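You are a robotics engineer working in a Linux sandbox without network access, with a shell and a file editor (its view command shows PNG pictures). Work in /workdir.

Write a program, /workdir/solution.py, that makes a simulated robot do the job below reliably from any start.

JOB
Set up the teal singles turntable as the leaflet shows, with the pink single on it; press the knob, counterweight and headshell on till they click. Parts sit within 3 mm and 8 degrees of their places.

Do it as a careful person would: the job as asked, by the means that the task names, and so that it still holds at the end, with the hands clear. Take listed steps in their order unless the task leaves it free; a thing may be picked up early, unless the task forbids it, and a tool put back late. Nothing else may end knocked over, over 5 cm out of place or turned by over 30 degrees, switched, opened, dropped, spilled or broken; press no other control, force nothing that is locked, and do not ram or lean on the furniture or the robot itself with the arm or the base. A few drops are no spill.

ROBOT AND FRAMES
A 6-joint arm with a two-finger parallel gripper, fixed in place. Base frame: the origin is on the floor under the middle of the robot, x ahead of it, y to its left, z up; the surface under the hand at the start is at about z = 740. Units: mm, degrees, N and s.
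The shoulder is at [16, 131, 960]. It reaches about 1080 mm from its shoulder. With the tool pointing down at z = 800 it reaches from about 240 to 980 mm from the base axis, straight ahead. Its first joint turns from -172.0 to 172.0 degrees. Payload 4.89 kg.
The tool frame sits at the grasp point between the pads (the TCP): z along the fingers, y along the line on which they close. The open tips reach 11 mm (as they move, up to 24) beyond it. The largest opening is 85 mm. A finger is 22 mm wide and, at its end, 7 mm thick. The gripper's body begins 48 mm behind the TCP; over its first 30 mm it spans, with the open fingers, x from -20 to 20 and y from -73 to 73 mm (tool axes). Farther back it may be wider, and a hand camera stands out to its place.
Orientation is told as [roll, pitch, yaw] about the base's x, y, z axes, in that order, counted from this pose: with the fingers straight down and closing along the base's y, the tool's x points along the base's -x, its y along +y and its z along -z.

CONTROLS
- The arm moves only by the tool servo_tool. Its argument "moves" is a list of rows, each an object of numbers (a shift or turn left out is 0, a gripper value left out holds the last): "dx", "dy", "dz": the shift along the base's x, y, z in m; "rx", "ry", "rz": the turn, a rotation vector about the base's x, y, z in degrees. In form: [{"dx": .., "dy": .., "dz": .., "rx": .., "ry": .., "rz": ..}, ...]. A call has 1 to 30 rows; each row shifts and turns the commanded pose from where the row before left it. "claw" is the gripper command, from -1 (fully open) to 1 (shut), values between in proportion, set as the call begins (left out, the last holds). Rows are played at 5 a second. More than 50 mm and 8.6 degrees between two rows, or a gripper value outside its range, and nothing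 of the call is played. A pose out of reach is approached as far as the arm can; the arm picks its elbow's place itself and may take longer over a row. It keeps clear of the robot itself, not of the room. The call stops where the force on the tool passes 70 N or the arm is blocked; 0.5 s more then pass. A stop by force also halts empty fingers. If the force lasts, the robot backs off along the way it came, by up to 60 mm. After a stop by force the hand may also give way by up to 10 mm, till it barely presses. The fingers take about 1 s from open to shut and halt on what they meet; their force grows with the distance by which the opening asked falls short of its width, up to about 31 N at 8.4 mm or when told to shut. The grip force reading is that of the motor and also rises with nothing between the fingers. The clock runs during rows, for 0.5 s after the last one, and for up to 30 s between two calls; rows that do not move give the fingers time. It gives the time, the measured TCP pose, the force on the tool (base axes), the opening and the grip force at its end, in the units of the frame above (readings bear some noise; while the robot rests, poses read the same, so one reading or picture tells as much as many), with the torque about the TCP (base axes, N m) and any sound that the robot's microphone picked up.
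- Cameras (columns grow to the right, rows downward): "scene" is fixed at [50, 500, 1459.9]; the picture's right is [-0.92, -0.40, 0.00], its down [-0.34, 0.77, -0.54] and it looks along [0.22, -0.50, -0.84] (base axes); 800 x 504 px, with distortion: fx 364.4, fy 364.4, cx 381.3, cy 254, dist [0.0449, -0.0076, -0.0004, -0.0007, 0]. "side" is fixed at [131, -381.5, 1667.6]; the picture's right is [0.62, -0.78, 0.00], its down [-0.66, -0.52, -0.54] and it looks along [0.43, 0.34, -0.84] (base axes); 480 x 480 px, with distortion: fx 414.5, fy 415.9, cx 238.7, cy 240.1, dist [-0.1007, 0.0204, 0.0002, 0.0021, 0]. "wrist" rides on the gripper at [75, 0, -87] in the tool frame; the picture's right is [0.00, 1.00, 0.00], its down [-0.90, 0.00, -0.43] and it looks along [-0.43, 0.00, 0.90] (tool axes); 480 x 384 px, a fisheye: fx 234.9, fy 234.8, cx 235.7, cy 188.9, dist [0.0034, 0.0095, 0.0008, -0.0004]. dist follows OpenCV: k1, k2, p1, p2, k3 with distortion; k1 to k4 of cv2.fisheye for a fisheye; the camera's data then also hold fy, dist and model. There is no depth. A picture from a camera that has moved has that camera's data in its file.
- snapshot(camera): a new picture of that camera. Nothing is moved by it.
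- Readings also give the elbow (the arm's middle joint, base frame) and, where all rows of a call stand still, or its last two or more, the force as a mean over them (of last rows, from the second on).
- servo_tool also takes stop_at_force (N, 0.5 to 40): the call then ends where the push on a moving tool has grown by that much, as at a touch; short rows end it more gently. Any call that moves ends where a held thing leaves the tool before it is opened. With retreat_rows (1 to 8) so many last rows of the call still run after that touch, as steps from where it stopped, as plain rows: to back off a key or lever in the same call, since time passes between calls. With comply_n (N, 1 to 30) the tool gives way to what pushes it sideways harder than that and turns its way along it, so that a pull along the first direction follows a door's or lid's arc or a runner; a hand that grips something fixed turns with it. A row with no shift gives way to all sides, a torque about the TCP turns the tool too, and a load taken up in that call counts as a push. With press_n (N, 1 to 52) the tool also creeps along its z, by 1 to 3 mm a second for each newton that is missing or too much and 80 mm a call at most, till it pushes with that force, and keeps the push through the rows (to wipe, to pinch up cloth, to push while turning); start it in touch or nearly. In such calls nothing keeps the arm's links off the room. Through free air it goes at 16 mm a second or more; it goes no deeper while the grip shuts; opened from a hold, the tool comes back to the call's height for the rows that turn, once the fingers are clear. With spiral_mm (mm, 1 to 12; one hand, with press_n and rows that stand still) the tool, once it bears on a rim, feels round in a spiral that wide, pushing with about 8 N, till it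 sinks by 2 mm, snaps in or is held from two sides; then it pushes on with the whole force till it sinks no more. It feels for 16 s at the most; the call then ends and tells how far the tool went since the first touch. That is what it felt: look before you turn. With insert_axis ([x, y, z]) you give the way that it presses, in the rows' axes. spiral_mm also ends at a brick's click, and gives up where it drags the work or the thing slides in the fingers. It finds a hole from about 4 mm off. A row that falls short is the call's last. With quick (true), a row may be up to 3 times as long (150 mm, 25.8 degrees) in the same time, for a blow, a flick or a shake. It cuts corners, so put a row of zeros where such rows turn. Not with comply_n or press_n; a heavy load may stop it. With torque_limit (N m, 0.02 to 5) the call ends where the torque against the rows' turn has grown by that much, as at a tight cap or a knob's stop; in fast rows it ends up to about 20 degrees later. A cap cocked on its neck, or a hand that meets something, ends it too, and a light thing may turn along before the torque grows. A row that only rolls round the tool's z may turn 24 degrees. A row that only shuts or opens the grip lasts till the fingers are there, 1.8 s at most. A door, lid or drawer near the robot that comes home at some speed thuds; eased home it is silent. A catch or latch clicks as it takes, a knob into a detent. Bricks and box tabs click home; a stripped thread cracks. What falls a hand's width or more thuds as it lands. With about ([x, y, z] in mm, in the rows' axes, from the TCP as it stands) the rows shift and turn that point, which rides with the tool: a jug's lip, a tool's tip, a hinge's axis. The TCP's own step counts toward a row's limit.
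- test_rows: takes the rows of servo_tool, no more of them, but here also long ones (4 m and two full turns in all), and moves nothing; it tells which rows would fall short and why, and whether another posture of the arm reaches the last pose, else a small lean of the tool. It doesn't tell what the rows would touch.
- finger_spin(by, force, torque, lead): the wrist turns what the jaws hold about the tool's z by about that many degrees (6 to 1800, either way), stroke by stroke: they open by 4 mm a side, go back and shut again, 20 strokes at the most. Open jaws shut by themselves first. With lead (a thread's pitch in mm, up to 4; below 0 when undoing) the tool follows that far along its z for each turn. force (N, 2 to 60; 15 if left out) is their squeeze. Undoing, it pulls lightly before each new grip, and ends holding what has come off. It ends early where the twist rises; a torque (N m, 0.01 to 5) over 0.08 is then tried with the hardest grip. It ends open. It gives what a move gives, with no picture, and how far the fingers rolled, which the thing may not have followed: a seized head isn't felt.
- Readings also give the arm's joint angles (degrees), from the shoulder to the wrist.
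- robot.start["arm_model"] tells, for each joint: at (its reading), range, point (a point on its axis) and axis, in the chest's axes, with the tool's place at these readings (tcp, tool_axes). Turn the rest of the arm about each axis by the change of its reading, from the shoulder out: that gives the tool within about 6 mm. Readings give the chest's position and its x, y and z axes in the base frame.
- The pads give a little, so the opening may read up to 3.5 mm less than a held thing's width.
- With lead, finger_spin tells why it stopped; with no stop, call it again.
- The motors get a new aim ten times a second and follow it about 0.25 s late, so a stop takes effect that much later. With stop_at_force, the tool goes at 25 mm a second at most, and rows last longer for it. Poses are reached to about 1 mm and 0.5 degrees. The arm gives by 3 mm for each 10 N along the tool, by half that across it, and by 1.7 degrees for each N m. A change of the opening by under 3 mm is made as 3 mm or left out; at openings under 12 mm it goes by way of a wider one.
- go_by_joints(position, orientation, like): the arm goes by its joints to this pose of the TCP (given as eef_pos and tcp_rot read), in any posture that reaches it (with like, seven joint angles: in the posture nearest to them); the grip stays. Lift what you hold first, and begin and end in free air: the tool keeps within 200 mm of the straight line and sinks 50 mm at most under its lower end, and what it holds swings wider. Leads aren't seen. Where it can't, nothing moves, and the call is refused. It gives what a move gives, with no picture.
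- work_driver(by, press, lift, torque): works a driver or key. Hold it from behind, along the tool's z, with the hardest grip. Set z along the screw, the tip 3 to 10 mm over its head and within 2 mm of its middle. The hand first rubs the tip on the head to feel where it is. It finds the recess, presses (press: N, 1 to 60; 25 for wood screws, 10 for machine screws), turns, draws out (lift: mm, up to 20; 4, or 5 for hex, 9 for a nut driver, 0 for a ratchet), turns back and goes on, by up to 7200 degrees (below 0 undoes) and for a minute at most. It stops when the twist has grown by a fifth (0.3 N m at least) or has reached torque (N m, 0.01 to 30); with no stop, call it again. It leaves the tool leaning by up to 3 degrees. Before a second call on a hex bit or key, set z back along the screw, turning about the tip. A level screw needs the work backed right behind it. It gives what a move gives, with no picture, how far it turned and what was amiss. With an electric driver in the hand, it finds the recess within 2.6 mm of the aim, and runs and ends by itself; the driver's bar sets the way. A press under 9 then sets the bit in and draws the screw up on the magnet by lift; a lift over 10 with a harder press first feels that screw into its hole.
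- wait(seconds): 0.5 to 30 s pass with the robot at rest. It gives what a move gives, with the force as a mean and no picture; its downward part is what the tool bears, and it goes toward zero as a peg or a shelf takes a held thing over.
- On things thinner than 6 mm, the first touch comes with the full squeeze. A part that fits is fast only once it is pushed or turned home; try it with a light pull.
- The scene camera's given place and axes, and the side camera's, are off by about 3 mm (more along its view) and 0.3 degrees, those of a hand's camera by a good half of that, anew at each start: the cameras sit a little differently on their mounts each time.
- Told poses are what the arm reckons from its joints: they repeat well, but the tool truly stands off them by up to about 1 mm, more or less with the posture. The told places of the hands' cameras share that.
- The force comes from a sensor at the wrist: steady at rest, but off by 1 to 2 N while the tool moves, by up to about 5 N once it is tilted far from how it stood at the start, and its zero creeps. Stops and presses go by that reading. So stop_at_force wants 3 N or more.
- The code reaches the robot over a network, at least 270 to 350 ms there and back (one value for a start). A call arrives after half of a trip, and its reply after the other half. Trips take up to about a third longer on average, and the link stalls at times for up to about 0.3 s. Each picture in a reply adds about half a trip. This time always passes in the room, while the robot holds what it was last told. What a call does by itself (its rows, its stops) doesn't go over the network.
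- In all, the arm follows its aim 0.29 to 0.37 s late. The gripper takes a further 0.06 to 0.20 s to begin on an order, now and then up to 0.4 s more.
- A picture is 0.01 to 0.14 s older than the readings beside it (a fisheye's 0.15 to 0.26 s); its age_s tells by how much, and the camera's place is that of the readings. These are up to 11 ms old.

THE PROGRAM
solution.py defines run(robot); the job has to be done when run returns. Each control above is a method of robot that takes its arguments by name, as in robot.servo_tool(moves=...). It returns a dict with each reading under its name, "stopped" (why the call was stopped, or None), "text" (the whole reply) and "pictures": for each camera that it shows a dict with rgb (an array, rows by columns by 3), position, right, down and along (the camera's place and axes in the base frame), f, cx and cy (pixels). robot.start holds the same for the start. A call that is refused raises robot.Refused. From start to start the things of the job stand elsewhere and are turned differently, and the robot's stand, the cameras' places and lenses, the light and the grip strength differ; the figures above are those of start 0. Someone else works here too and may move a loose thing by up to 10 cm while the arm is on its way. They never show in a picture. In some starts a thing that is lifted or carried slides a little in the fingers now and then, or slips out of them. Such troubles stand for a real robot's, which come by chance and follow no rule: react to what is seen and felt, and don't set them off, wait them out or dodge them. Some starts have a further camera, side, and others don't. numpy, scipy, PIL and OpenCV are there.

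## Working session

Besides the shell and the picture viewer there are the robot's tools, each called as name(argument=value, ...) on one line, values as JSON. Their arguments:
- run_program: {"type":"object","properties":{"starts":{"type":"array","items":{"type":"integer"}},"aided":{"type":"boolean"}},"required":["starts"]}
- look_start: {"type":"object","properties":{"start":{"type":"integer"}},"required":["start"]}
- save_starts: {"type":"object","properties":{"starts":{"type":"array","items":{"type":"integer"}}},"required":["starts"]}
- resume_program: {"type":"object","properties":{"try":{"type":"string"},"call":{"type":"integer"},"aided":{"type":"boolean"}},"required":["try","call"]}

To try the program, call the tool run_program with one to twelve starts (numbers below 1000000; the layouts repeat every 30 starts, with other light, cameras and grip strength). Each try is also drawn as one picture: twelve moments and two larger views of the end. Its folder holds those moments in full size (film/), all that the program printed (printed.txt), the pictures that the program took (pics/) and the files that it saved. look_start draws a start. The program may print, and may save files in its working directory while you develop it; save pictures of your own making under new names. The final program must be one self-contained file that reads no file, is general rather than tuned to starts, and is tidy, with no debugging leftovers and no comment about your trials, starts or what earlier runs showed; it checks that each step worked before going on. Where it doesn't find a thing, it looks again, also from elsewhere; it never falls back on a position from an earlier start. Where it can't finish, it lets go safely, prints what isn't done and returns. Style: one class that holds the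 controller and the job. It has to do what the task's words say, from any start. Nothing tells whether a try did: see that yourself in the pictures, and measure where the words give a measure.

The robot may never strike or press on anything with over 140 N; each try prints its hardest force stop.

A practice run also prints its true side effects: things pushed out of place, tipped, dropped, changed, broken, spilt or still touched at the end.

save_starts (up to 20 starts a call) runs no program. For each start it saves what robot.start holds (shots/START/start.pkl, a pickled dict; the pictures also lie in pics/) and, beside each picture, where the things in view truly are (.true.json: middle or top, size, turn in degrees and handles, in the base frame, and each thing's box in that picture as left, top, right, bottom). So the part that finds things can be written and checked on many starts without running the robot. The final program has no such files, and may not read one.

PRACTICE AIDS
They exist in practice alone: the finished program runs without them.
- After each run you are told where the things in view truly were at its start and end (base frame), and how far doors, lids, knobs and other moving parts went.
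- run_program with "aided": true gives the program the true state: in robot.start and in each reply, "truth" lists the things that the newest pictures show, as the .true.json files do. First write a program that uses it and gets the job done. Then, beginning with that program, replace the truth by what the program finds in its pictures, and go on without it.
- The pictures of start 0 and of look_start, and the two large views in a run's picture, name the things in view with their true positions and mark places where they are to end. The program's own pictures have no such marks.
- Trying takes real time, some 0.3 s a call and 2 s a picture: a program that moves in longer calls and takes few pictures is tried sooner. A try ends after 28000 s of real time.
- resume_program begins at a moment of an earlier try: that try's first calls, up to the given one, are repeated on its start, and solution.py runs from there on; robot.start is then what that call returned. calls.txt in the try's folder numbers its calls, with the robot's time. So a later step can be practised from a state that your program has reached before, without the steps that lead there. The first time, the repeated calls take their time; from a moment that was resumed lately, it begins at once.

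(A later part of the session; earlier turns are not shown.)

```bash
cd /workdir && cat src/d_plan.py
```

```text
# ---------------------------------------------------------------- where the parts go

def seat(host, place, way, length, clicks=False):
    """A part's place on its host, the way it goes on there and over what length."""
    return SimpleNamespace(host=host, T=place, way=way, length=length, clicks=clicks)


SEATS = {
    'wheel': seat('base', shift(*WHEEL_PIN, -0.3), -Z, 9),
    'hub': seat('base', shift(*SPINDLE, 1), -Z, 24),
    'platter': seat('base', shift(*SPINDLE, 3.6), -Z, 30),
    'knob': seat('base', shift(*KNOB_SHAFT, -0.3), -Z, 10, clicks=True),
    'adapter': seat('base', shift(*SPINDLE, 19.2), -Z, 14),
    'tonearm': seat('base', shift(*POST, 11), -Z, 24),
    'headshell': seat('tonearm', shift(0, -115.6, TUBE_Z), Y, 8, clicks=True),
    'weight': seat('tonearm', shift(0, 29, TUBE_Z) @ ALONG_Y, -Y, 21, clicks=True),
    'single': seat('base', shift(*SPINDLE, 19.6), -Z, 14),
}
# The attitudes in which a part may be laid down, the most useful first.
RESTS = {'hub': [turn(X, 48)], 'wheel': [np.eye(4)], 'platter': [np.eye(4)], 'single': [np.eye(4)], 'weight': [ALONG_Y],
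         'knob': [np.eye(4), ALONG_Y], 'adapter': [np.eye(4), ALONG_Y],
         'tonearm': [turn(X, 13), turn(Y, 90), turn(Y, -90)], 'headshell': [np.eye(4), turn(Y, 90), turn(Y, -90)]}
# A headshell on its back is stood on end, from where it tips upright or onto its side.
ON_END = [turn(X, -40), shift(0, 0, 12) @ turn(X, -62)]


def alike(name):
    """The turns of a part, in its own frame, that make no difference."""
    turns = SPINS if MODELS[name].symmetric else SPINS[::12] if name == 'platter' else SPINS[:1]
    if name == 'wheel':
        turns = np.vstack([turns, about(MODELS[name].heart, turn(X, 180)) @ turns])
    return turns


def nearest_alike(name, T, other):
    """Of the poses that are as good as T, the one turned most like the other."""
    poses = T @ alike(name)
    T = poses[(poses[:, :3, :3] * other[:3, :3]).sum((1, 2)).argmax()]
    if MODELS[name].symmetric:
        T = T @ turn(Z, heading(other[:3, 0] @ T[:3, :3]))
    return T


# ---------------------------------------------------------------- planning grips and ways

def site(width, frames, contact, cost=0.0, betas=range(-180, 180, 10)):
    """A place to grip: frames whose y is the closing line, and the points between the pads, 1 mm apart."""
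    return SimpleNamespace(width=width, frames=np.array(frames), contact=contact, cost=cost, betas=betas)


def stretch(length, axis):
    return (np.arange(round(length)) - (round(length) - 1) / 2)[:, None] * axis


def round_site(radius, low, high, cost=0.0, frame=np.eye(4), step=360, betas=range(-180, 180, 10)):
    frames = [frame @ turn(Z, yaw) @ shift(0, 0, (low + high) / 2) @ DOWN for yaw in range(0, 360, step)]
    return site(2 * radius, frames, stretch(high - low, Z), cost, betas)


def flat_site(low, high, radius, cost=2.0):
    """A grip on the two faces of a round part."""
    return site(high - low, [shift(0, 0, (low + high) / 2) @ ALONG_Y], np.vstack([stretch(2 * radius, X), stretch(2 * radius, Z)]),
                cost, (0,))


SITES = {
    'wheel': [round_site(15, 0, 10), flat_site(0, 10, 14)],
    'hub': [round_site(3.4, 9, 30), round_site(24.7, 0, 9), round_site(4, -22, 0, 0.5)],
    'knob': [round_site(11, 0, 16), flat_site(0, 16, 10)],
    'adapter': [round_site(18.7, 0, 8), flat_site(0, 13, 14)],
    'weight': [round_site(12.8, -9, 9), flat_site(-9, 9, 12)],
    'tonearm': [round_site(10.5, 12, 40, step=90), round_site(10.5, 2, 23, 0.3, step=90),
                round_site(3.7, -48, -16, 2, shift(0, 0, TUBE_Z) @ ALONG_Y, 6, (-105, -90, -75, 75, 90, 105))],
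    'headshell': [site(15.8, [shift(0, -21, -2) @ turn(Z, yaw) @ DOWN for yaw in (90, -90)],
                       np.vstack([stretch(24, X), stretch(12, Z)])),
                  site(42.7, [shift(0, -14.3, 1) @ turn(Z, yaw) @ DOWN for yaw in (0, 180)],
                       np.vstack([stretch(5, X), stretch(5, Z)]), 1.5),
                  site(15.6, [shift(0, -21, -3.9) @ ALONG_Y], np.vstack([stretch(15, X), stretch(24, Z)]), 2)],
}
PLATTER_WIDTH, PLATTER_OPENING = 55, 78
SINGLE_WIDTH, SINGLE_OPENING = 72, 79
PINCH, PINCH_OPENING, OVER_CONE = 9.5, 18, 10.4


def crowding(world, tools, points):
    """For each tool pose a cost that grows as its points near the solids; it is infinite where they may touch."""
    margin = 1 + 0.03 * (points[:, 2].max() - points[:, 2])
    costs = [np.zeros(0)]
    for first in range(0, len(tools), 500):
        batch = tools[first:first + 500]
        slack = (distances(world, apply_each(batch, points)).reshape(-1, len(batch), len(points)) - margin).min(2)
        costs.append(np.where(slack.min(0) < 0, np.inf, ((1 - slack / 5).clip(0) ** 2).sum(0)))
    return np.concatenate(costs)


@lru_cache(None)
def grips(name):
    """Sets of ways to hold a part: the tool's poses in the part's frame with their costs, width and openings."""
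    if name == 'platter':
        betas = np.arange(-12, 13, 4)
        tools = np.array([shift(0, 0, 13) @ turn(X, beta) @ turn(Z, 90) @ DOWN @ shift(0, 0, 9.5 - tip_reach(PLATTER_WIDTH))
                          for beta in betas])
        return [SimpleNamespace(tools=tools, costs=np.abs(betas) / 20, width=PLATTER_WIDTH, openings=[PLATTER_OPENING])]
    if name == 'single':
        tool = shift(0, 87.5 - SINGLE_WIDTH / 2, 2.2 + tip_reach(SINGLE_WIDTH)) @ DOWN
        return [SimpleNamespace(tools=np.array([tool, tool @ turn(Z, 180)]), costs=np.zeros(2), width=SINGLE_WIDTH,
                                openings=[SINGLE_OPENING])]
    sets = []
    for s in SITES[name]:
        tip = tip_reach(s.width)
        offsets = np.array([turn(Y, beta) @ shift(aside, 0, depth - tip) for beta in s.betas for aside in range(-9, 10, 3)
                            for depth in (*range(-3, 10), 11, 13, 16, 19)])
        x, _, z = apply_each(np.linalg.inv(offsets), s.contact).transpose(2, 0, 1)
        touch = (np.minimum(11 - np.abs(x), tip - z) / 2).clip(0, 1).sum(1)
        costs = s.cost + 8 / touch.clip(1) + (x.mean(1) / 10) ** 2
        tools = (s.frames[:, None] @ offsets[touch > 3]).reshape(-1, 4, 4)
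        costs = np.tile(costs[touch > 3], len(s.frames))
        costs += crowding(pack([(np.eye(4), part) for part in MODELS[name].bulk]), tools, hand(round(s.width + 8)).corners)
        sets.append(SimpleNamespace(tools=tools[costs < 9], costs=costs[costs < 9], width=s.width,
                                    openings=[s.width + 18, s.width + 10]))
    return sets


def nearby(placed, point, reach):
    return pack([entry for entry, d in zip(placed, distances(pack(placed), point)[:, 0]) if d < reach])


def lean_costs(tools, steep):
    """For each tool pose a cost that grows as it leans or turns its camera away from the robot."""
    tilt = np.degrees(np.arccos(-tools[:, 2, 2].clip(-1, 1)))
    facing = (unit(tools[:, :2, 0]) * unit(tools[:, :2, 3])).sum(1)
    return np.where(tilt < 68, (tilt / steep) ** 2 + 0.15 * (1 + facing), np.inf)


def rough_costs(placed, parts, held, steep):
    """For each grip of a set and each pose of the part, a quick lower bound on the cost of standing there."""
    tools = (parts[None] @ held.tools[:, None]).reshape(-1, 4, 4)
    costs = lean_costs(tools, steep)
    fine = np.isfinite(costs)
    costs[fine] += crowding(nearby(placed, parts[0, :3, 3], 90), tools[fine], hand(round(held.width)).corners)
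    return costs.reshape(len(held.tools), len(parts))


def like_any(tools, others):
    """Which tool poses set the fingers much as one of the others does."""
    like = np.zeros(tools.shape[:-2], bool)
    for T in others:
        turned_alike = np.abs(tools[..., :3, 1] @ T[:3, 1]) * (tools[..., :3, 2] @ T[:3, 2]) > 0.92
        like |= turned_alike & (np.linalg.norm((tools - T)[..., :3, 3], axis=-1) < 20)
    return like


def arm_cost(world, tool, wrist=1):
    """What it costs the arm to hold a tool pose; infinite where it can't, or where its wrist would touch."""
    joints = arm_joints(tool, wrist)
    if joints is None or distance(world, arm_pose(joints)[1]).min() < 66:
        return np.inf
    room = np.minimum(joints - JOINT_RANGE[:, 0], JOINT_RANGE[:, 1] - joints)
    return ((1 - np.r_[room, abs(joints[4]) - 12] / 25).clip(0) ** 2).sum()


def stand_cost(world, tool, width, opening, steps):
    """The cost of a tool pose beyond its rough one: shut, open, and shifted by each of the steps."""
    moves = [shift(step) @ tool for step in steps]
    cost = arm_cost(world, tool) + max(arm_cost(world, T) for T in moves) / 2
    if cost < np.inf:
        cost += crowding(world, tool[None], hand(round(width)).points)[0] / 4
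    if cost < np.inf:
        cost += crowding(world, np.array([tool] + moves), hand(round(opening)).points).max() / 2
    return cost


def place_cost(world, tool, width, opening, back):
    return stand_cost(world, tool, width, opening, [back, back + 25 * Z, -15 * tool[:3, 2], -45 * tool[:3, 2]])


def cheapest(bounds, evaluate, limit):
    """The best of at most limit options, taken in the order of their lower bounds; evaluate gives (cost, result)."""
    best = (np.inf, None)
    for i in np.argsort(bounds)[:limit]:
        if bounds[i] >= best[0] - 0.05:
            break
        best = min(best, evaluate(i), key=lambda option: option[0])
    return best


def plan_grip(name, T, placed, goals, back, failed=()):
    """The best grip for taking a part from T to one of the goal poses, which it enters from back; None if none does.

    The fingers are not set again as they were in one of the failed tool poses.
    """
    world, body, starts = pack(placed), MODELS[name].body, T @ alike(name)

    def picking(held, grip, k, rough):
        tool = starts[k] @ grip
        steps = [-d * tool[:3, 2] for d in (12, 25, 45)] + [40 * Z]
        options = [(rough + 0.4 * i + stand_cost(world, tool, held.width, opening, steps), (starts[k], opening))
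                   for i, opening in enumerate(held.openings)]
        return min(options, key=lambda option: option[0])

    def placing(held, grip, k, rough):
        return rough + place_cost(world, goals[k] @ grip, held.width, held.openings[-1], back), goals[k]

    def best_of(held):
        at_start, at_goal = rough_costs(placed, starts, held, 45), rough_costs(placed, goals, held, 35)
        at_start[like_any(starts[None] @ held.tools[:, None], failed)] = np.inf

        def both(i):
            grip = held.tools[i]
            ways = grip @ np.array([shift(0, 0, -d) for d in (0, 8, 20)])
            if name in SITES and np.isinf(crowding(body, ways, hand(round(held.width + 7)).points)).any():
                return np.inf, None
            goal_cost, goal = cheapest(at_goal[i], lambda k: placing(held, grip, k, at_goal[i, k]), 8)
            if goal is None:
                return np.inf, None
            pick_cost, pick = cheapest(at_start[i], lambda k: picking(held, grip, k, at_start[i, k]), 8)
            cost = held.costs[i] + pick_cost + goal_cost
            return cost, pick and SimpleNamespace(cost=cost, grip=grip, width=held.width, start=pick[0], opening=pick[1],
                                                  release=held.openings[-1], give=4.5)
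        bounds = held.costs + at_start.min(1) + at_goal.min(1)
        first = cheapest(bounds, both, 25)
        return first if first[1] else cheapest(bounds, both, 250)

    return min((best_of(held) for held in grips(name)), key=lambda option: option[0])[1]


def plan_grab(name, T, placed, failed):
    """A grip wherever there is room for the fingers, in which a small part may turn as they shut; None if there is none."""
    world, shape, best = pack(placed), MODELS[name], SimpleNamespace(cost=np.inf)
    for pitch, aside, depth, yaw in product((0, -25, 25), (0, -5, 5), (6, 2), range(0, 360, 10)) if name in SITES else ():
        tool = tool_at(apply(T, shape.heart), yaw, pitch) @ shift(aside, 0, 0)
        x, y, _ = apply(inverse(tool) @ T, shape.hull).T
        between = y[np.abs(x) < 12]
        width = np.ptp(between)
        cost = width / 10 + abs(aside) / 5 + abs(pitch) / 40 - depth / 4
        if width < 70 and cost < best.cost and not like_any(tool, failed):
            tool = tool @ shift(0, between.min() + width / 2, depth - tip_reach(width))
            cost += stand_cost(world, tool, 0.8 * width, width + 9, [-d * tool[:3, 2] for d in (12, 25, 45)])
            if cost < best.cost:
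                best = SimpleNamespace(cost=cost, grip=inverse(T) @ tool, width=width, start=T, opening=width + 9,
                                       release=width + 9, give=width)
    return best if best.cost < np.inf else None


def plan_place(held, placed, goals, back):
    """Of the goal poses the best one for a part that is in the hand already; None if the grip suits none."""
    world, tools = pack(placed), goals @ inverse(held.T)
    world.half -= 1
    leans = lean_costs(tools, 35)
    return cheapest(leans, lambda k: (leans[k] + place_cost(world, tools[k], held.width, held.release, back), goals[k]), 48)[1]


def level_tool(centre, yaw, pitch, roll):
    """The tool pinching the single's edge: it points along yaw at the centre, its fingers above and below."""
    return (shift(centre) @ turn(Z, yaw) @ shift(PINCH - 87.5, 0, 0) @ turn(Y, 90 + pitch) @ turn(Z, roll)
            @ shift(0, 0, -tip_reach(2)))


def drawn_back(tool):
    return shift(-30 * unit(tool[:3, 2] * (1, 1, 0))) @ tool


def plan_pinch(T, placed, goal, height):
    """The best way to pinch the single at T and bring it to a height over its goal; None if there is none."""
    world, middle, centre = pack(placed), apply(T, MODELS['single'].middle), goal[:3, 3] + height * Z

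    def stance(point, pitches, wrist, roll, placing):
        best = (np.inf, 0, 0)
        for pitch, yaw in ((pitch, yaw) for pitch in pitches for yaw in range(-150, 151, 10)):
            tool = level_tool(point, yaw, pitch, roll)
            above = shift((20 + 2.7 * pitch) * Z) @ tool if placing else level_tool(point + 30 * Z, yaw, 0, roll)
            poses = [tool, drawn_back(tool), above]
            cost = (pitch / 12) ** 2
            if cost < best[0]:
                cost += max(arm_cost(world, P, wrist) for P in poses)
            if cost < best[0]:
                best = min(best, (cost + crowding(world, np.array(poses), hand(PINCH_OPENING).points).max(), yaw, pitch))
        return SimpleNamespace(cost=best[0], yaw=best[1], pitch=best[2], wrist=wrist, roll=roll)

    plans = []
    for roll in (90, -90):
        picks = [stance(middle, range(8, 27, 3), wrist, roll, False) for wrist in (1, -1)]
        places = [stance(centre, range(0, 28, 3), wrist, roll, True) for wrist in (1, -1)]
        plans += [(pick.cost + place.cost + abs(pick.yaw - place.yaw) / 80 + 3 * (pick.wrist != place.wrist), pick, place)
                  for pick in picks for place in places]
    cost, pick, place = min(plans, key=lambda plan: plan[0])
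    return SimpleNamespace(pick=pick, place=place, centre=centre, goal=goal) if cost < np.inf else None


def roomy_spot(shape, T, board, placed, used):
    """A spot with room around it, on the board or the table before it, near a part at T and away from used spots."""
    reach = shape.size / 2
    grid = apply(board, [(x, y, -10 * (x < -170)) for x in range(-240, 120, 15) for y in range(-390, 391, 15)
                         if abs(x + 170) > reach + 8])
    things = pack([(P, s) for P, s in placed if s is not TABLE and s.tone != 'felt'])
    room = distance(things, grid + 10 * Z).clip(None, reach + 120)
    awkward = 25 * (grid[:, 2] < BOARD_Z - 5) + 0.5 * (np.abs(np.hypot(*grid.T[:2]) - 660) - 120).clip(0)
    awkward += sum(0.3 * (100 - np.linalg.norm(grid - spot, axis=1)).clip(0) for spot in used)
    return grid[(room - awkward - 0.06 * np.linalg.norm(grid - T[:3, 3], axis=1)).argmax()]


def rests(name, attitude, spot):
    """For each of a dozen headings, the like poses of a part that lies in an attitude at a spot."""
    shape = MODELS[name]
    spins = alike(name)[::3] if shape.symmetric else alike(name)
    return [lying(shape, shift(spot) @ yaw @ attitude @ shift(-shape.middle) @ spins, spot[2] + attitude[2, 3])
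            for yaw in SPINS[::2]]


def viewpoint(world, others, target, yaw, near):
    """A free tool pose from which the camera sees a target past the other things, along about this yaw, or None."""
    for aside, farther, pitch in product((0, 20, -20, 40, -40), (0, 25, 60), (20, 5)):
        T = tool_at((0, 0, 0), yaw + aside, pitch)
        T = shift(target - apply(T @ HAND_CAMERA, (near + farther) * Z)) @ T
        eye = apply(T, HAND_CAMERA[:3, 3])
        if (arm_cost(world, T) < 1 and distance(world, apply(T, hand(85).points)).min() > 15
                and not hidden(others, target + 25 * unit(eye - target), eye)[0]):
            return T
    return None


def raised(T, height, wrist):
    """The pose lifted to a height, and drawn in as far as the arm's reach needs."""
    for pull in (0, 15, 30, 60, 100) if height > T[2, 3] else ():
        above = shift((height - T[2, 3]) * Z - pull * unit(T[:3, 3] * (1, 1, 0))) @ T
        if arm_joints(above, wrist) is not None:
            return above
    return T


def lowered(world, sweep, points, most):
    """The tool poses of a sweep, each let down as far as it and its neighbours stay clear."""
    def drop(T, housings):
        for by in np.arange(0, most, 8):
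            down = -(by + 8) * Z
            if distance(world, apply(T, points) + down).min() < 17 or distance(world, housings + down).min() < 68:
                return by
        return most

    drops = minimum_filter1d([drop(*stance) for stance in sweep], 3)
    return [shift(-by * Z) @ T for by, (T, _) in zip(drops, sweep)]


def route(world, start, goal, points, wrist, low):
    """Legs of poses that take the tool, with the points it carries, clear from start to goal; None if none do.

    A low route keeps close above whatever it passes.
    """
    ends = [distance(world, apply(T, points)).min() for T in (start, goal)]
    for lift in (0, 15, 30, 50, 75, 100, 140, 200, 280) if ends[1] > 0 else ():
        height = min(start[2, 3], goal[2, 3]) + lift
        A, B = raised(start, height, wrist), raised(goal, height, wrist)
        first, last = arm_joints(A, wrist, slack=8), arm_joints(B, wrist, slack=8)
        if first is None or last is None:
            continue
        count = int(max(apart(A, B)[0] / 42, apart(A, B)[1] / 7.5, np.abs(last - first).max() / 9)) + 1
        sweep = [arm_pose(first + t * (last - first)) for t in np.linspace(0, 1, 2 * count + 1)]
        path = [blend(start, A, 0.5)] + [T for T, _ in sweep] + [blend(B, goal, 0.5)]
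        needs = [min(14, ends[0] - 1 + 0.2 * sum(apart(T, start)), ends[1] - 1 + 0.2 * sum(apart(T, goal))) for T in path]
        if (all(distance(world, housings).min() > 64 for _, housings in sweep)
                and all(distance(world, apply(T, points)).min() > need for T, need in zip(path, needs))):
            if low:
                return [lowered(world, sweep, points, lift) + [goal]]
            return [[A]] * (A is not start) + [[T for T, _ in sweep[2::2]]] + [[goal]] * (B is not goal)
    return None
```

```bash
cd /workdir && sed -n 1,400p src/e_job.py
```

```text
# ---------------------------------------------------------------- the job

HEIGHTS = [748, 758, 770, 783, 797, 813, 830]
STILL = {'dx': 0.0}
OPEN = 85
HUB_PINS = 7.4  # the hub's spindle is thinner than this, its shaft thicker
ASIDE = [(0, 0, 0), (0, 0, 0), (0, 0, 1.4), (0, 0, -1.4), (1.3, 0, 0.5), (-1.3, 0, 0.5)]


def stiffness_in(R, shifts, turns):
    """The stiffness of a prior whose spreads, in mm and degrees, are given along the axes of R."""
    K = np.zeros((6, 6))
    K[:3, :3], K[3:, 3:] = (R @ np.diag(4 / np.square(spread)) @ R.T for spread in (shifts, turns))
    return K


def convincing(found):
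    """Whether several views show a thing and all agree on it."""
    return (found.edges > 0.24 and found.edges + max(found.tones, 0) / 2 > 0.33
            and sum(m.share > 0.25 for m in found.marks) > 1 and all(m.edges > 0.17 for m in found.marks if m.share > 0.5))


class Turntable:
    """The arm's controller and the assembly. A step that goes wrong raises RuntimeError and is tried anew."""

    def __init__(self, robot):
        self.robot, self.state = robot, robot.start
        self.where, self.fitted = {}, []
        self.mount, self.white = np.eye(4), None
        self.held, self.pinch, self.snapped = None, None, False
        self.failed_grips, self.used_spots = [], []
        self.pictures, self.truth = [], {}  #D

    def log(self, *words):  #D
        print(f"{self.state['t']:.0f}", *words, file=open('log.txt', 'a'))  #D
    #D
    def tell(self, name, found):  #D
        t = self.truth.get(name)  #D
        c = apply(found.T, MODELS[name].middle if name != 'tonearm' else (0, -42, 20.5))  #D
        self.log(f"  {name} p{len(self.pictures)} at {c.round(1)} tilt {angle_between(found.T[:3, 2], Z):.0f} s{found.score:.1f} t{found.tones:.2f} e{found.edges:.2f}",  #D
                 ' '.join(f'{m.share:.1f}/{m.edges:.2f}' for m in found.marks), f"err {(c - t['centre']).round(1)} tt{t['tilt']}" if t else '')  #D
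    #D
    def spill(self, legs):  #D
        return legs  #D
    #D
    # ------------------------------------------------------------ moving

    @property
    def tool(self):
        R = Rotation.from_euler('xyz', self.state['tcp_rot'], degrees=True).as_matrix()
        return pose(R @ DOWN[:3, :3], self.state['eef_pos'])

    @property
    def wrist(self):
        return 1 if self.state['joint angles'][5] > 0 else -1

    def call(self, control, **arguments):
        """Runs one of the robot's controls, keeps its readings, and notices a click or a part that is lost."""
        try:
            self.state = {**self.state, **getattr(self.robot, control)(**arguments)}
        except self.robot.Refused as refusal:
            raise RuntimeError(f'{control} was refused: {refusal}') from refusal
        for words in self.state['text'].splitlines():  #D
            if 'heard' in words or self.state['stopped'] and 'changed by as much' not in words and 'stopped' in words: self.log('   ', words[:150], self.state['finger_gap'])  #D
        for t in self.state.get('truth', []):  #D
            self.truth[next((n for n in ('base', *SEATS)[::-1] if n in t['name'].replace('singles turntable', 'base').replace('tonearm counter', '')), t['name'])] = t  #D
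        self.snapped |= 'heard: snap' in self.state['text']
        if self.held and (self.state['finger_gap'] < 1 or 'left the tool' in str(self.state['stopped'])):
            name = self.forget_hold()
            self.log('lost at', self.where[name][:3, 3].round())  #D
            self.where[name] = settled(MODELS[name], self.where[name], pack(self.placed(name)))
            raise RuntimeError(f'the {name} slipped out of the fingers')

    def placed(self, *left_out):
        """The solids in the room, as (pose, solid) pairs."""
        things = [(T, s) for name, T in self.where.items() if name not in left_out for s in MODELS[name].bulk]
        return things + self.surroundings()

    def surroundings(self):
        return [(self.where['board'], s) for s in (LEAFLET, CLUTTER) if 'board' in self.where] + [(np.eye(4), TABLE)]

    def servo(self, legs, step=47.0, **options):
        """Plays legs of tool poses with a pause after each; returns why the arm stopped, if it did."""
        rows, at = [], self.tool
        for leg in legs:
            for goal in leg:
                length, angle = apart(at, goal)
                count = int(max(length / step, angle / 8.4)) + 1
                row = np.r_[(goal - at)[:3, 3] / 1000, rotation_vector(goal[:3, :3] @ at[:3, :3].T)] / count
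                rows += [dict(zip(('dx', 'dy', 'dz', 'rx', 'ry', 'rz'), row.tolist()))] * count
                at = goal
            rows.append(STILL)
        for done in range(0, len(rows), 30):
            self.call('servo_tool', moves=rows[done:done + 30], **options)
            if self.state['stopped']:
                break
        return self.state['stopped']

    def move(self, *legs, **options):
        stopped = self.servo(legs, **options)
        if stopped:
            raise RuntimeError(f'the arm {stopped}')

    def feel(self, goal, force=6):
        """Creeps towards a pose; returns whether a touch ended that."""
        return bool(self.servo([[goal]], step=1.3, stop_at_force=force))

    def press(self, way, force, **options):
        self.call('servo_tool', moves=[STILL] * 3, press_n=force, insert_axis=way.tolist(), **options)

    def settle(self, goal):
        for _ in range(3):
            if max(apart(self.tool, goal)) > 0.4:
                self.move([goal])

    def rise(self, by):
        self.move([raised(self.tool, self.tool[2, 3] + by, self.wrist)], step=15)

    def travel(self, goal):
        """Goes to a pose through free air; a part in the hand is carried low and slowly."""
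        points = hand(round(self.state['finger_gap'])).points
        if self.held:
            points = np.vstack([points, apply(self.held.T, MODELS[self.held.name].hull)])
        legs = route(pack(self.placed()), self.tool, goal, points, self.wrist, low=bool(self.held))
        if legs is None:
            raise RuntimeError('there is no free way')
        if self.held: legs = self.spill(legs)  #D
        self.move(*legs, step=12 if self.held else 47)
        if max(apart(self.tool, goal)) > 6:
            raise RuntimeError('the arm fell short')

    def bend_wrist(self, goal, wrist):
        """Where the wrist has to bend the other way for a goal, changes the posture high above it."""
        if wrist != self.wrist:
            if self.servo([[raised(self.tool, 1000, self.wrist)]], step=12 if self.held else 47) and self.tool[2, 3] < 940:
                raise RuntimeError('the arm could not rise')
            goal = raised(goal, 1030, wrist)
            rpy = Rotation.from_matrix(goal[:3, :3] @ DOWN[:3, :3]).as_euler('xyz', degrees=True)
            self.call('go_by_joints', position=goal[:3, 3].tolist(), orientation=rpy.tolist(),
                      like=np.insert(arm_joints(goal, wrist), 2, 0).tolist())
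            if self.state['stopped'] or wrist != self.wrist:
                raise RuntimeError('the arm could not change its posture')

    def fingers(self, opening):
        self.call('servo_tool', moves=[STILL], claw=float(np.clip(1 - 2 * opening / OPEN, -1, 1)))

    # ------------------------------------------------------------ looking

    def picture(self):
        self.call('snapshot', camera='wrist')
        self.pictures.append(dict(tool=self.tool, gap=self.state['finger_gap'], where=dict(self.where), mount=self.mount, white=self.white, fitted=list(self.fitted), held=self.held and (self.held.name, self.held.T), hold=self.held and dict(vars(self.held)), truth=dict(self.truth)))  #D
        return self.state['pictures']['wrist']

    def look(self):
        return make_view(self.picture(), self.mount, self.white, self.tool, self.state['finger_gap'])

    def look_from(self, poses):
        views = []
        for T in sorted(poses, key=lambda T: T[1, 3] * np.sign(np.mean(poses, 0)[1, 3] - self.tool[1, 3])):
            self.bend_wrist(T, 1)
            self.travel(T)
            views.append(self.look())
        return views

    def look_around(self, name, target, yaws, near):
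        world, others = pack(self.placed()), pack(self.placed(name))
        poses = [viewpoint(world, others, target, heading(target) + yaw, near) for yaw in yaws]
        return self.look_from([T for T in poses if T is not None])

    def look_over(self, nearer=0):
        """Pictures of the whole board and the table before it."""
        x, y = self.where['board'][:2, 3]
        camera = apply(tool_at((0, 0, 0), 0, 5), HAND_CAMERA[:3, 3])
        return self.look_from([tool_at((max(x - 220 - nearer, 400), y + along, 1060) - camera, 0, 5)
                               for along in (-480, -240, 0, 240, 480)])

    def look_behind(self):
        """Pictures from the sides of the board's far half, where the base and the single hide things."""
        world, nothing = pack(self.placed()), pack([])
        targets = apply(self.where['board'], [(70, along, 0) for along in (-380, -190, 0, 190, 380)])
        poses = [viewpoint(world, nothing, target, heading(target) + yaw, 260) for target in targets for yaw in (-80, 80)]
        return self.look_from([T for T in poses if T is not None])

    def scenes(self, name, views):
        return [scene_for(name, view, self.where) for view in views]

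    def note(self, name, T):
        """Takes down a thing's new pose. What is fitted on it goes along, and the counterweight keeps its ends."""
        if name == 'weight':
            before = self.where[name][:3, 2] if name in self.where else -self.where['board'][:3, 1]
            T = T @ turn(X, 180) if T[:3, 2] @ before < 0 else T
        for part in self.fitted:
            if SEATS[part].host == name:
                self.note(part, T @ inverse(self.where[name]) @ self.where[part])
        self.where[name] = T

    def in_the_open(self, name, T):
        """Whether a pose lies outside the surroundings; what seems to be in the leaflet is a picture on it."""
        return distance(pack(self.surroundings()), apply(T, MODELS[name].middle))[0] > 0

    def candidates(self, name, scenes, centre, half):
        """The finds of a thing in a region of the table, the likeliest first."""
        shape, world = MODELS[name], pack(self.placed(name))
        places = spots(shape, scenes, centre, half, [DECK_Z] if name == 'base' else HEIGHTS, pack(self.surroundings()),
                       4 if shape.radius < 50 else 3)

        def merit(found):
            score = found.score if at_rest(name, found.T, world) else min(found.score, found.score / 3)
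            return self.in_the_open(name, found.T), score
        return sorted(seek(name, scenes, places), key=merit, reverse=True)

    def search(self, name, views, along=530):
        """The likeliest finds of a thing in the views of the whole board, up to so far along it from its middle."""
        self.tell(name, (finds := self.candidates(name, self.scenes(name, views), self.where['board'][:2, 3] - (20, 0), (350, along)))[0]); return finds  #D
        return self.candidates(name, self.scenes(name, views), self.where['board'][:2, 3] - (20, 0), (350, along))

    def find_board(self):
        for x, y in ((610, 0), (560, 150), (560, -150)):
            self.travel(tool_at((x, y, 1150), 0, 15))
            picture = self.picture()
            self.white = table_colour(picture['rgb'])
            view = make_view(picture, self.mount, self.white, self.tool, self.state['finger_gap'])
            found = find_board(view)
            self.tell('board', found)  #D
            if found.edges > 0.22 and found.tones > -0.2:
                self.where['board'] = found.T
                self.white = self.white * felt_cast(view, found.T)
                return
        raise RuntimeError('the board is not in sight')

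    def calibrate(self, things, views):
        """Corrects the camera's mount on level things, each given as name, model, height and views."""
        starts = [shift(0, 0, z - self.where[name][2, 3]) @ self.where[name] for name, _, z, _ in things]
        starts = [about(T[:3, 3], swing(T[:3, 2], Z)) @ T for T in starts]
        self.mount, poses = calibrate([(MODELS[shape], T, self.scenes(name, seen))
                                       for (name, shape, _, seen), T in zip(things, starts)], self.mount)
        self.where.update((thing[0], T) for thing, T in zip(things, poses))
        for view in views:
            view.T = view.told @ self.mount
        self.log('mount', self.mount[:3, 3].round(2), rotation_vector(self.mount[:3, :3]).round(2))  #D

    def fit_level(self, name, views):
        T = self.where[name]
        self.note(name, fit(MODELS[name], T, self.scenes(name, views), WIDE, (T, LEVEL)))

    def look_at_base(self):
        return self.look_around('base', apply(self.where['base'], (30, 10, 5)), (-90, -30, 30, 90), 190)

    def spot(self, names, views):
        """Takes down the likeliest pose of each thing; returns those that the views leave in doubt."""
        doubtful = []
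        for name in names:
            found = self.search(name, views)[0]
            self.note(name, found.T)
            if not convincing(found):
                doubtful.append(name)
        return doubtful

    def survey(self):
        """Finds the board, the base and all parts, and learns how the camera sits on the hand."""
        self.where, self.mount = {}, np.eye(4)
        self.find_board()
        wide = self.look_over()
        doubtful = self.spot(('base', 'single', 'platter'), wide)
        large = [('single', 'single', 795.0), ('platter', 'platter', BOARD_Z)]
        large = [thing for thing in large if thing[0] not in doubtful and abs(self.where[thing[0]][2, 3] - thing[2]) < 7]
        self.calibrate([(*thing, wide) for thing in [('board', 'board', BOARD_Z), ('base', 'base', DECK_Z)] + large], wide)
        doubtful += self.spot(('adapter', 'hub', 'tonearm', 'wheel', 'headshell', 'knob', 'weight'), wide)
        close = self.look_at_base()
        self.fit_level('base', close)
        self.calibrate([('base', 'deck', DECK_Z, close)] + [(*thing, wide + close) for thing in large], wide + close)
        self.fit_level('board', wide)
        self.confirm_base(close)
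        self.log('doubtful', doubtful)  #D
        for name in SEATS:
            if name in doubtful:
                with suppress(RuntimeError):
                    self.locate(name)

    def survey_again(self):
        """Brings the poses of the base and of the loose parts up to date."""
        wide = self.look_over()
        for name in ['base'] + [part for part in SEATS if part not in self.fitted]:
            scenes, shape, T = self.scenes(name, wide), MODELS[name], self.where[name]
            if judged(shape, fit(shape, T, scenes, prior=(T, stiffness_in(np.eye(3), (1, 1, 1), (1, 1, 1)))), scenes).edges < 0.22:
                found = self.search(name, wide)[0]
                self.note(name, found.T if found.edges > 0.17 and found.score > 0.8 else T)
        close = self.look_at_base()
        self.fit_level('base', close)
        self.confirm_base(close)

    def recognise(self, name, views):
        """The best pose of a part in close views, with a leaning towards the pose that is expected."""
        if self.sits(name):
            self.confirm_base(views)
        scenes, shape, T = self.scenes(name, views), MODELS[name], self.where[name]
        expected = told_apart(name, judged(shape, fit(shape, T, scenes, WIDE[2:]), scenes), scenes)
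        if convincing(expected) and self.sits(name, expected.T):
            return expected
        best = self.candidates(name, scenes, apply(T, shape.heart)[:2], (120, 120))[0]
        return expected if expected.score > best.score - 0.03 else told_apart(name, best, scenes)

    def guesses(self, name):
        """Where a part may be: its last known pose, then what new looks over the whole table suggest."""
        yield self.where[name]
        for look, along in ((self.look_over, 530), (self.look_behind, 530), (lambda: self.look_over(80), 650)):
            finds = self.search(name, look(), along)
            yield from (found.T for found in finds[:3] if found is finds[0] or found.score > 0.2)

    def locate(self, name):
        """Finds a part's exact pose; where it isn't seen, looks again from other sides and over the whole table."""
        shape, last_seen = MODELS[name], self.where[name]
        for guess in self.guesses(name):
            self.note(name, guess)
            for aside in (0, 25, -25):
                target = apply(self.where[name], shape.middle)
                views = self.look_around(name, target, np.array([-65, 0, 65]) + aside, 135 + shape.size / 4)
                if len(views) < 2:
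                    continue
                found = self.recognise(name, views)
                self.tell(name, found)  #D
                if found.edges < 0.17 or not self.in_the_open(name, found.T):
                    break
                self.note(name, found.T)
                if convincing(found) and np.linalg.norm(apply(found.T, shape.middle) - target) < 35:
                    return
            self.note(name, last_seen)
        raise RuntimeError(f'the {name} was not found')

    def refit(self, name, views, shifts=(1.5, 1.5, 0.2), turns=(0.1, 0.1, 1)):
        """A thing's pose refined within about these spreads, with its support."""
        scenes, T = self.scenes(name, views), self.where[name]
        found = judged(MODELS[name], fit(MODELS[name], T, scenes, NARROW, (T, stiffness_in(np.eye(3), shifts, turns))), scenes)
        self.log(f'  refit {name} p{len(self.pictures)} by {(found.T - T)[:3, 3].round(1)} {rotation_vector(found.T[:3, :3] @ T[:3, :3].T).round(1)} t{found.tones:.2f} e{found.edges:.2f} sh{found.marks[0].share:.2f}')  #D
        return found

    def confirm(self, name):
        """Checks that a part is still where it was seen; returns the small shift by which it lies off."""
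        found, middle = self.refit(name, [self.look()]), MODELS[name].middle
        if found.marks[0].share > 0.3 and found.edges + min(found.tones, 0) / 4 < 0.17:
            raise RuntimeError(f'the {name} has moved')
        return shift(apply(found.T, middle) - apply(self.where[name], middle))

    def confirm_base(self, views):
        """Checks that the turntable is still where it was, and refines its pose."""
        T = self.where['base']
        parts = [reframed(inverse(T) @ self.where[name], s) for name in self.fitted for s in MODELS[name].solids]
        shape = model(reframed(np.eye(4), MODELS['base'].solids[0], drawn=False), *FITTINGS, *parts)
        loose = {name: P for name, P in self.where.items() if name not in self.fitted}
        scenes = [scene_for('base', view, loose) for view in views]
        refined = fit(shape, T, scenes, NARROW, (T, stiffness_in(np.eye(3), (1, 1, 0.2), (0.1, 0.1, 0.3))))
        marks = np.concatenate([np.zeros(0)] + [edge_marks(shape, refined, scene) for scene in scenes])
        self.log(f'  confirm base p{len(self.pictures)} by {(refined - T)[:3, 3].round(1)} {rotation_vector(refined[:3, :3] @ T[:3, :3].T).round(1)} e{marks.sum()/max(len(marks),1):.2f} n{len(marks)}')  #D
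        if len(marks) > 15 and marks.mean() < 0.25:
            raise RuntimeError('the base has moved')
        self.note('base', refined)

    def check_hold(self, view):
        """Sees how the held part sits between the fingers; returns whether it has slid."""
        name, tool = self.held.name, self.tool
        shape, scenes = MODELS[name], [scene_for(name, view, self.where, held=True)]

        def fitted(T, shifts, turns, reaches=NARROW):
            return judged(shape, fit(shape, T, scenes, reaches, (T, stiffness_in(tool[:3, :3], shifts, turns))), scenes)

        firm = fitted(tool @ self.held.T, (1.5, 0.4, 0.7), (0.6, 2, 0.6))
        pads = (0, 0, tip_reach(self.held.width) - 8)
        slides = [shift(x, 0, z) @ about(pads, turn(Y, lean)) for x, z, lean in product((-5, 0, 5), (-4, 0, 4, 8), (-12, 0, 12))]
        loose = max((fitted(tool @ slide @ self.held.T, (5, 0.4, 5), (0.6, 10, 0.6), (6, 4, 3, 2, 2, 1.5)) for slide in slides),
                    key=lambda found: found.score)
        for tag, found in (('hold', firm), ('loose', loose)):  #D
            H = inverse(tool) @ found.T  #D
            self.log(f'  {tag} {name} p{len(self.pictures)} by {(apply(H, shape.middle) - apply(self.held.T, shape.middle)).round(1)} {rotation_vector(H[:3, :3] @ self.held.T[:3, :3].T).round(1)} s{found.score:.2f} t{found.tones:.2f} e{found.edges:.2f} sh{found.marks[0].share:.2f}',  #D
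                     f"err {((apply(found.T, shape.middle if name != 'tonearm' else (0, -42, 20.5)) - self.truth[name]['centre']) @ tool[:3, :3]).round(1)} tt{self.truth[name]['tilt']}" if name in self.truth else '')  #D
        before, after = (to_pixels(view, apply(found.T, shape.hull))[0] for found in (firm, loose))
        slid = (loose.edges > firm.edges + 0.08 and loose.score > firm.score + 0.15
                and np.linalg.norm(after - before, axis=1).mean() > 1.5)
        if slid: self.log('  slid')  #D
        self.held.T = inverse(tool) @ (loose if slid or self.held.misses == 1 else firm).T
        return slid

    # ------------------------------------------------------------ handling

    def seat_pose(self, name):
        return self.where[SEATS[name].host] @ SEATS[name].T

    def goals(self, name):
        """The poses in which a held part may be let go. The single, held by its hole, is let go above the adapter."""
        return shift(0, 0, 18 if name == 'single' else 0) @ self.seat_pose(name) @ alike(name)

    def way_out(self, name):
        """The step that takes a part from its seat to free air."""
        return -self.where[SEATS[name].host][:3, :3] @ SEATS[name].way * (SEATS[name].length + 18)

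    def sits(self, name, T=None, within=(2.3, 5)):
        """Whether a part, where it is or else at T, is on its seat."""
        T = self.where[name] if T is None else T
        return all(np.less(differ(MODELS[name], T, nearest_alike(name, self.seat_pose(name), T)), within))
```

```bash
cd /workdir && sed -n 401,800p src/e_job.py
```

```text
    def free_spot(self, name, T):
        return roomy_spot(MODELS[name], T, self.where['board'], self.placed(name), self.used_spots)

    def plan_rest(self, name, T, plan):
        """Lets plan(goals) lay a part at a roomy spot, in the best attitude it can and headed to suit the next grip."""
        placed, spot = self.placed(name), self.free_spot(name, T)
        better = [(self.goals(name), self.way_out(name))]
        on_end = ON_END if name == 'headshell' and T[2, 2] < -0.5 else []
        for attitude in RESTS[name][:1] + on_end + RESTS[name][1:] + [pose(T[:3, :3])]:
            headings = rests(name, attitude, spot)
            anyhow = plan(np.vstack(headings))
            if anyhow is not None:
                handy = [poses for poses in headings if any(plan_grip(name, poses[0], placed, *aim) for aim in better)]
                best = plan(np.vstack(handy)) if handy else None
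                return anyhow if best is None else best
            better.append((np.vstack(headings), 25 * Z))
        return None

    def withdraw(self, opening):
        """Opens the fingers and draws them back."""
        self.fingers(opening)
        self.move([self.tool @ shift(0, 0, -30)], step=15)
        self.rise(25)
        self.fingers(OPEN)

    def take_hold(self, name, T, width, release, give=4.5):
        """Shuts the fingers on a part that lies at T in the tool's frame, and checks by their gap that they have it."""
        self.fingers(width - 5 if width == SINGLE_WIDTH else 0)
        self.log(f"  gap {self.state['finger_gap']} for {width} force {self.state['wrist_force']}")  #D
        if not max(width - give, 1) < self.state['finger_gap'] < width + 3:
            raise RuntimeError(f'the {name} is not between the fingers')
        if name == 'hub' and width < 10 and (self.state['finger_gap'] > HUB_PINS) != (width > HUB_PINS):
            T = T @ twins(name)[0]
            self.log('  flip the hub')  #D
        del self.where[name]
        self.held = SimpleNamespace(name=name, T=T, width=width, release=release, misses=0)

    def forget_hold(self):
        held, self.held = self.held, None
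        self.where[held.name] = self.tool @ held.T
        return held.name

    def let_go(self):
        opening = self.held.release
        self.forget_hold()
        self.withdraw(opening)

    def choose_grip(self, name):
        """A grip that suits a part's seat, or else one that can lay it down another way; None if there is neither.

        A grip that has failed before is the last resort.
        """
        T, placed = self.where[name], self.placed(name)

        def plan(failed):
            return (plan_grip(name, T, placed, self.goals(name), self.way_out(name), failed)
                    or self.plan_rest(name, T, lambda goals: plan_grip(name, T, placed, goals, 25 * Z, failed)))
        return plan(self.failed_grips) or (plan([]) if self.failed_grips else None)

    def pick(self, name, plan):
        """Takes a part as planned and lifts it clear."""
        if plan is None:
            raise RuntimeError(f'no grip suits the {name}')
        self.log(f'plan {name} {plan.cost:.1f} w{plan.width} tilt', round(angle_between((plan.start @ plan.grip)[:3, 2], -Z)))  #D
        engaged = self.sits(name, within=(SEATS[name].length, 15))
        tool = plan.start @ plan.grip
        self.travel(tool @ shift(0, 0, -45))
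        try:
            self.fingers(plan.opening)
            tool = self.confirm(name) @ tool
            self.move([tool @ shift(0, 0, -24)])
            self.move([tool], step=3, stop_at_force=8)
            self.settle(tool)
            if name == 'single' and self.feel(tool @ shift(0, 0, 6), 3):
                self.move([self.tool @ shift(0, 0, -1)])
            deeper = (inverse(tool) @ self.tool)[2, 3] if name == 'single' else 0
            self.take_hold(name, shift(0, 0, -deeper) @ inverse(plan.grip), plan.width, plan.release, plan.give)
        except RuntimeError:
            self.failed_grips.append(tool)
            self.withdraw(plan.opening)
            raise
        if engaged:
            self.move([shift(self.way_out(name)) @ self.tool], step=3, stop_at_force=12)
        world, points = pack(self.placed()), apply(self.tool @ self.held.T, MODELS[name].hull)
        self.rise(next((by for by in (18, 25, 32) if distance(world, points + by * Z).min() > 12), 40))

    def put_down(self):
        """Lays the held part down at a free spot; where its grip suits no way of lying, as it is."""
        name, shape, T = self.held.name, MODELS[self.held.name], self.tool @ self.held.T
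        goal = self.plan_rest(name, T, lambda goals: plan_place(self.held, self.placed(), goals, 25 * Z))
        spare = 70 if goal is None else 0
        if goal is None:
            goal = shift(self.free_spot(name, T) - apply(T, shape.middle) + spare * Z) @ T
        self.used_spots.append(apply(goal, shape.middle))
        self.log('put down', name, goal[:3, 3].round(), goal[:3, 2].round(2))  #D
        tool = goal @ inverse(self.held.T)
        self.travel(shift(25 * Z) @ tool)
        self.feel(shift(-(spare + 2) * Z) @ tool, 4)
        self.let_go()

    def present(self):
        """Brings the held part before its seat and checks both by eye; returns the pose that the part is to take."""
        name = self.held.name
        for _ in range(3):
            goal = plan_place(self.held, self.placed(), self.goals(name), self.way_out(name))
            if goal is None:
                return None
            self.travel(shift(self.way_out(name)) @ goal @ inverse(self.held.T))
            view = self.look()
            slid = self.check_hold(view)
            self.where[name] = self.tool @ self.held.T
            try:
                self.confirm_base([view])
                if SEATS[name].host != 'base':
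                    self.note(SEATS[name].host, self.refit(SEATS[name].host, [view]).T)
            finally:
                del self.where[name]
            if not slid:
                break
        return nearest_alike(name, self.goals(name)[0], goal)

    def insert(self, goal):
        """Pushes the held part onto its seat; returns whether it can be let go there, and else backs it off."""
        name, place, out = self.held.name, SEATS[self.held.name], self.way_out(self.held.name)
        home, way = goal @ inverse(self.held.T), -unit(out)
        if place.host != 'base':
            home = shift(self.where[place.host][:3, :3] @ ASIDE[self.held.misses]) @ home

        def entered():
            self.log(f"  short {(home - self.tool)[:3, 3] @ way:.1f} off {(self.tool - home)[:3, 3].round(1)}", self.state['wrist_force'])  #D
            short = (home - self.tool)[:3, 3]
            return place.length - short @ way if np.linalg.norm(np.cross(short, way)) < 4.5 else 0

        self.settle(shift(-(place.length + 4) * way) @ home)
        self.snapped = False
        self.feel(shift(1.5 * way) @ home)
        if place.host == 'base':
            if entered() < 3 and not self.snapped:
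                self.press(way, 8, spiral_mm=4)
                self.log('  spiral')  #D
            for force in (8, 12, 16, 20) if place.clicks else ():
                if not self.snapped and 3 < entered() < place.length + 3:
                    self.press(way, force)
        elif entered() > 1 and not self.snapped:
            self.feel(shift(min(3, 7 + entered() - place.length) * way) @ home, 7)
        if self.snapped or place.host == 'base' and entered() > 3:
            return True
        if name == 'weight' and entered() > place.length - 8:
            self.held.T = self.held.T @ turn(X, 180)
            self.log('  flip the weight')  #D
        else:
            self.held.misses += 1
            self.log('  missed')  #D
        self.move([shift(out) @ home], step=3, stop_at_force=8)
        return False

    def deliver(self):
        """Fits the held part; where that doesn't work with this grip, lays it down to be taken anew."""
        name = self.held.name
        for _ in range(2 if SEATS[name].host == 'base' else len(ASIDE)):
            goal = self.present()
            if goal is None:
                break
            if self.insert(goal):
                if SEATS[name].clicks and self.snapped:
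                    self.fitted.append(name)
                self.let_go()
                self.where[name] = nearest_alike(name, self.seat_pose(name), goal)
                return
        self.put_down()

    def press_knob(self):
        """Presses the knob down on its shaft with the shut finger tips."""
        top = apply(self.seat_pose('knob'), (0, 0, 16 + tip_reach(0)))
        world = pack(self.placed('knob'))
        tool = min((tool_at(top, yaw) for yaw in range(-150, 180, 30)), key=lambda T: stand_cost(world, T, 0, 0, [25 * Z]))
        self.travel(shift(25 * Z) @ tool)
        self.fingers(0)
        self.snapped = False
        self.feel(tool)
        for force in (12, 18, 24, 30):
            if not self.snapped:
                self.press(-Z, force)
        if self.snapped:
            self.fitted.append('knob')
        self.rise(35)
        self.fingers(OPEN)

    def pinch_single(self, stance):
        """Takes the single off its stand by the edge."""
        middle = apply(self.where['single'], MODELS['single'].middle)
        tool, lifted = (level_tool(middle + up * Z, stance.yaw, pitch, stance.roll) for up, pitch in ((0, stance.pitch), (30, 0)))
        before = drawn_back(tool)
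        self.fingers(PINCH_OPENING)
        self.bend_wrist(before, stance.wrist)
        self.travel(raised(before, before[2, 3] + 50, stance.wrist))
        self.confirm('single')
        try:
            self.move([before], step=15)
            self.settle(before)
            self.move([tool], step=3, stop_at_force=6)
            self.settle(tool)
            self.take_hold('single', inverse(lifted) @ shift(middle + 30 * Z - MODELS['single'].middle), 2, PINCH_OPENING)
        except RuntimeError:
            self.fingers(PINCH_OPENING)
            self.move([before], step=10)
            raise
        self.move([lifted], step=4)
        self.look()  #D

    def lay_single(self):
        """Lowers the pinched single and lets it slide down; on the turntable the adapter's cone guides its hole."""
        stance = self.pinch.place
        tool = level_tool(self.pinch.centre, stance.yaw, stance.pitch, stance.roll)
        above = shift((20 + 2.7 * stance.pitch) * Z) @ tool
        self.bend_wrist(above, stance.wrist)
        self.travel(above)
        self.look()  #D
        self.settle(above)
        self.servo([[tool]], step=2, stop_at_force=8)
        self.log(f"  gap {self.state['finger_gap']} force {self.state['wrist_force']} off {(self.tool - tool)[:3, 3].round(1)}")  #D
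        self.forget_hold()
        self.where['single'], self.pinch = self.pinch.goal, None
        self.fingers(PINCH_OPENING)
        self.move([drawn_back(self.tool)], step=10)
        self.rise(70)
        self.fingers(OPEN)

    def nudge_single(self):
        """Pushes the single's low edge towards the spindle till its hole drops over the adapter."""
        T, seat = self.where['single'], self.seat_pose('single')
        off = (T - seat)[:3, 3] * (1, 1, 0)
        out = unit(off + 40 * T[:3, 2] * (1, 1, 0))
        reach = np.linalg.norm(off) + 10
        world = pack(self.placed('single'))
        tools = [tool_at(seat[:3, 3] + (87 + half) * out + (tip_reach(0) - 8) * Z, heading(out) + yaw)
                 for yaw, half in ((0, 11), (90, 7.5), (180, 11), (270, 7.5))]
        costs = [stand_cost(world, tool, 0, 0, [reach * out, reach * out + 45 * Z]) for tool in tools]
        if min(costs) == np.inf:
            raise RuntimeError('there is no room beside the single')
        tool = tools[np.argmin(costs)]
        self.log('nudge', reach - 10, out.round(2))  #D
        self.fingers(0)
        self.travel(shift(reach * out + 45 * Z) @ tool)
        self.move([shift(reach * out) @ tool], step=3, stop_at_force=5)
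        self.feel(tool, 4)
        self.move([shift(6 * out) @ self.tool])
        self.rise(60)
        self.fingers(OPEN)
        self.where['single'] = seat

    def carry_single(self, goal, above):
        """Takes the single by its edge and lets it go so far above a goal; returns False if it can't be taken so."""
        T = self.where['single']
        self.pinch = plan_pinch(T, self.placed('single'), goal, above) if angle_between(T[:3, 2], Z) < 4 else None
        if self.pinch is None:
            return False
        self.log('plan single', [(s.yaw, s.pitch, s.wrist, s.roll) for s in (self.pinch.pick, self.pinch.place)])  #D
        self.pinch_single(self.pinch.pick)
        self.lay_single()
        return True

    def make_room(self, name):
        """Lifts a part out of a corner where no grip suits it, or else lays the nearest loose part aside."""
        middle = apply(self.where[name], MODELS[name].middle)
        self.used_spots.append(middle)
        plan = plan_grab(name, self.where[name], self.placed(name), self.failed_grips)
        gaps = {other: distance(MODELS[other].body, apply(inverse(self.where[other]), middle))[0]
                for other in SEATS if other not in self.fitted + [name]}
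        self.log('make room', plan and plan.width, gaps)  #D
        if plan is None and min(gaps.values(), default=np.inf) < 70:
            name = min(gaps, key=gaps.get)
            self.locate(name)
            if name == 'single' and self.carry_single(shift(self.free_spot(name, self.where[name])), 30):
                return
            plan = self.choose_grip(name)
        self.pick(name, plan)
        self.put_down()

    def handle_single(self):
        """The single is nudged where it hangs on the adapter, pinched on its stand, and else taken by hole and edge."""
        seat = self.seat_pose('single')
        if np.linalg.norm(self.where['single'][:3, 3] - apply(seat, OVER_CONE * Z)) < 30:
            return self.nudge_single()
        if self.carry_single(seat, OVER_CONE):
            return
        self.log('annulus')  #D
        self.pick('single', self.choose_grip('single'))
        goal = self.present()
        if goal is None:
            return self.put_down()
        self.settle(shift(8 * Z) @ goal @ inverse(self.held.T))
        self.feel(goal @ inverse(self.held.T), 4)
        self.let_go()
        self.where['single'] = self.seat_pose('single')

    # ------------------------------------------------------------ the steps

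    def inspect(self, name):
        """Looks at a part that has clicked home, and at what the push may have shifted."""
        shown = name if SEATS[name].host == 'base' else SEATS[name].host
        views = self.look_around(shown, apply(self.where[shown], MODELS[shown].middle), (-65, 0, 65), 175)
        self.confirm_base(views)
        self.note(shown, self.refit(shown, views, (1, 1, 1), (1, 1, 1)).T)
        self.refit(name, views, (1, 1, 1), (1, 1, 1))  #D
        if not self.sits(shown):
            raise RuntimeError(f'the {shown} is out of its place')

    def install(self, name):
        """Works on a part until it is seen in its place and, if it is one that clicks, was heard to."""
        for _ in range(7):
            if name in self.fitted:
                return self.inspect(name)
            self.locate(name)
            self.log(f'== {name}', (inverse(self.seat_pose(name)) @ self.where[name])[:3, 3].round(1), self.sits(name))  #D
            if self.sits(name) and not SEATS[name].clicks:
                return self.fitted.append(name)
            if self.sits(name) and name == 'knob':
                self.press_knob()
            elif name == 'single':
                self.handle_single()
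            elif plan := self.choose_grip(name):
                self.pick(name, plan)
                self.deliver()
            else:
                self.make_room(name)
        raise RuntimeError(f'the {name} does not go into its place')

    def free_hand(self):
        """Lays down what the hand holds, and lifts it clear and open."""
        self.call('wait', seconds=1.5)
        self.rise(50 if self.tool[2, 3] < 950 else 0)
        if self.held and self.held.name == 'single' and self.pinch:
            self.lay_single()
        elif self.held:
            self.put_down()
        self.fingers(OPEN)

    def persist(self, step, *arguments):
        """Tries a step until it works; after a setback the hand is freed and everything is looked at anew."""
        for attempt in range(9):
            try:
                if attempt:
                    self.free_hand()
                    if step != self.survey:
                        self.survey_again()
                return step(*arguments)
            except RuntimeError as error:
                trouble = str(error)
                self.log('!!', trouble[:150])  #D
        raise RuntimeError(trouble)

    def give_up(self, trouble):
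        """Tells what isn't done, lays down what the hand holds and leaves it open."""
        missing = [name for name in SEATS if name not in self.fitted]
        print(f'Not done: {", ".join(missing) or "the last check"} ({trouble}).')
        for _ in range(3):
            with suppress(RuntimeError):
                return self.free_hand()
        with suppress(RuntimeError):
            self.feel(shift((TABLE_Z - self.tool[2, 3]) * Z) @ self.tool, 4)
            self.withdraw(OPEN)

    def run(self):
        try:
            self.persist(self.survey)
            for name in SEATS:
                self.failed_grips, self.used_spots = [], []
                self.persist(self.install, name)
            self.persist(self.inspect, 'weight')
            self.persist(self.free_hand)
        except RuntimeError as trouble:
            self.give_up(trouble)
        finally:  #D
            import pickle  #D
            pickle.dump(self.pictures, open('log.pkl', 'wb'))  #D


def run(robot):
    Turntable(robot).run()
```

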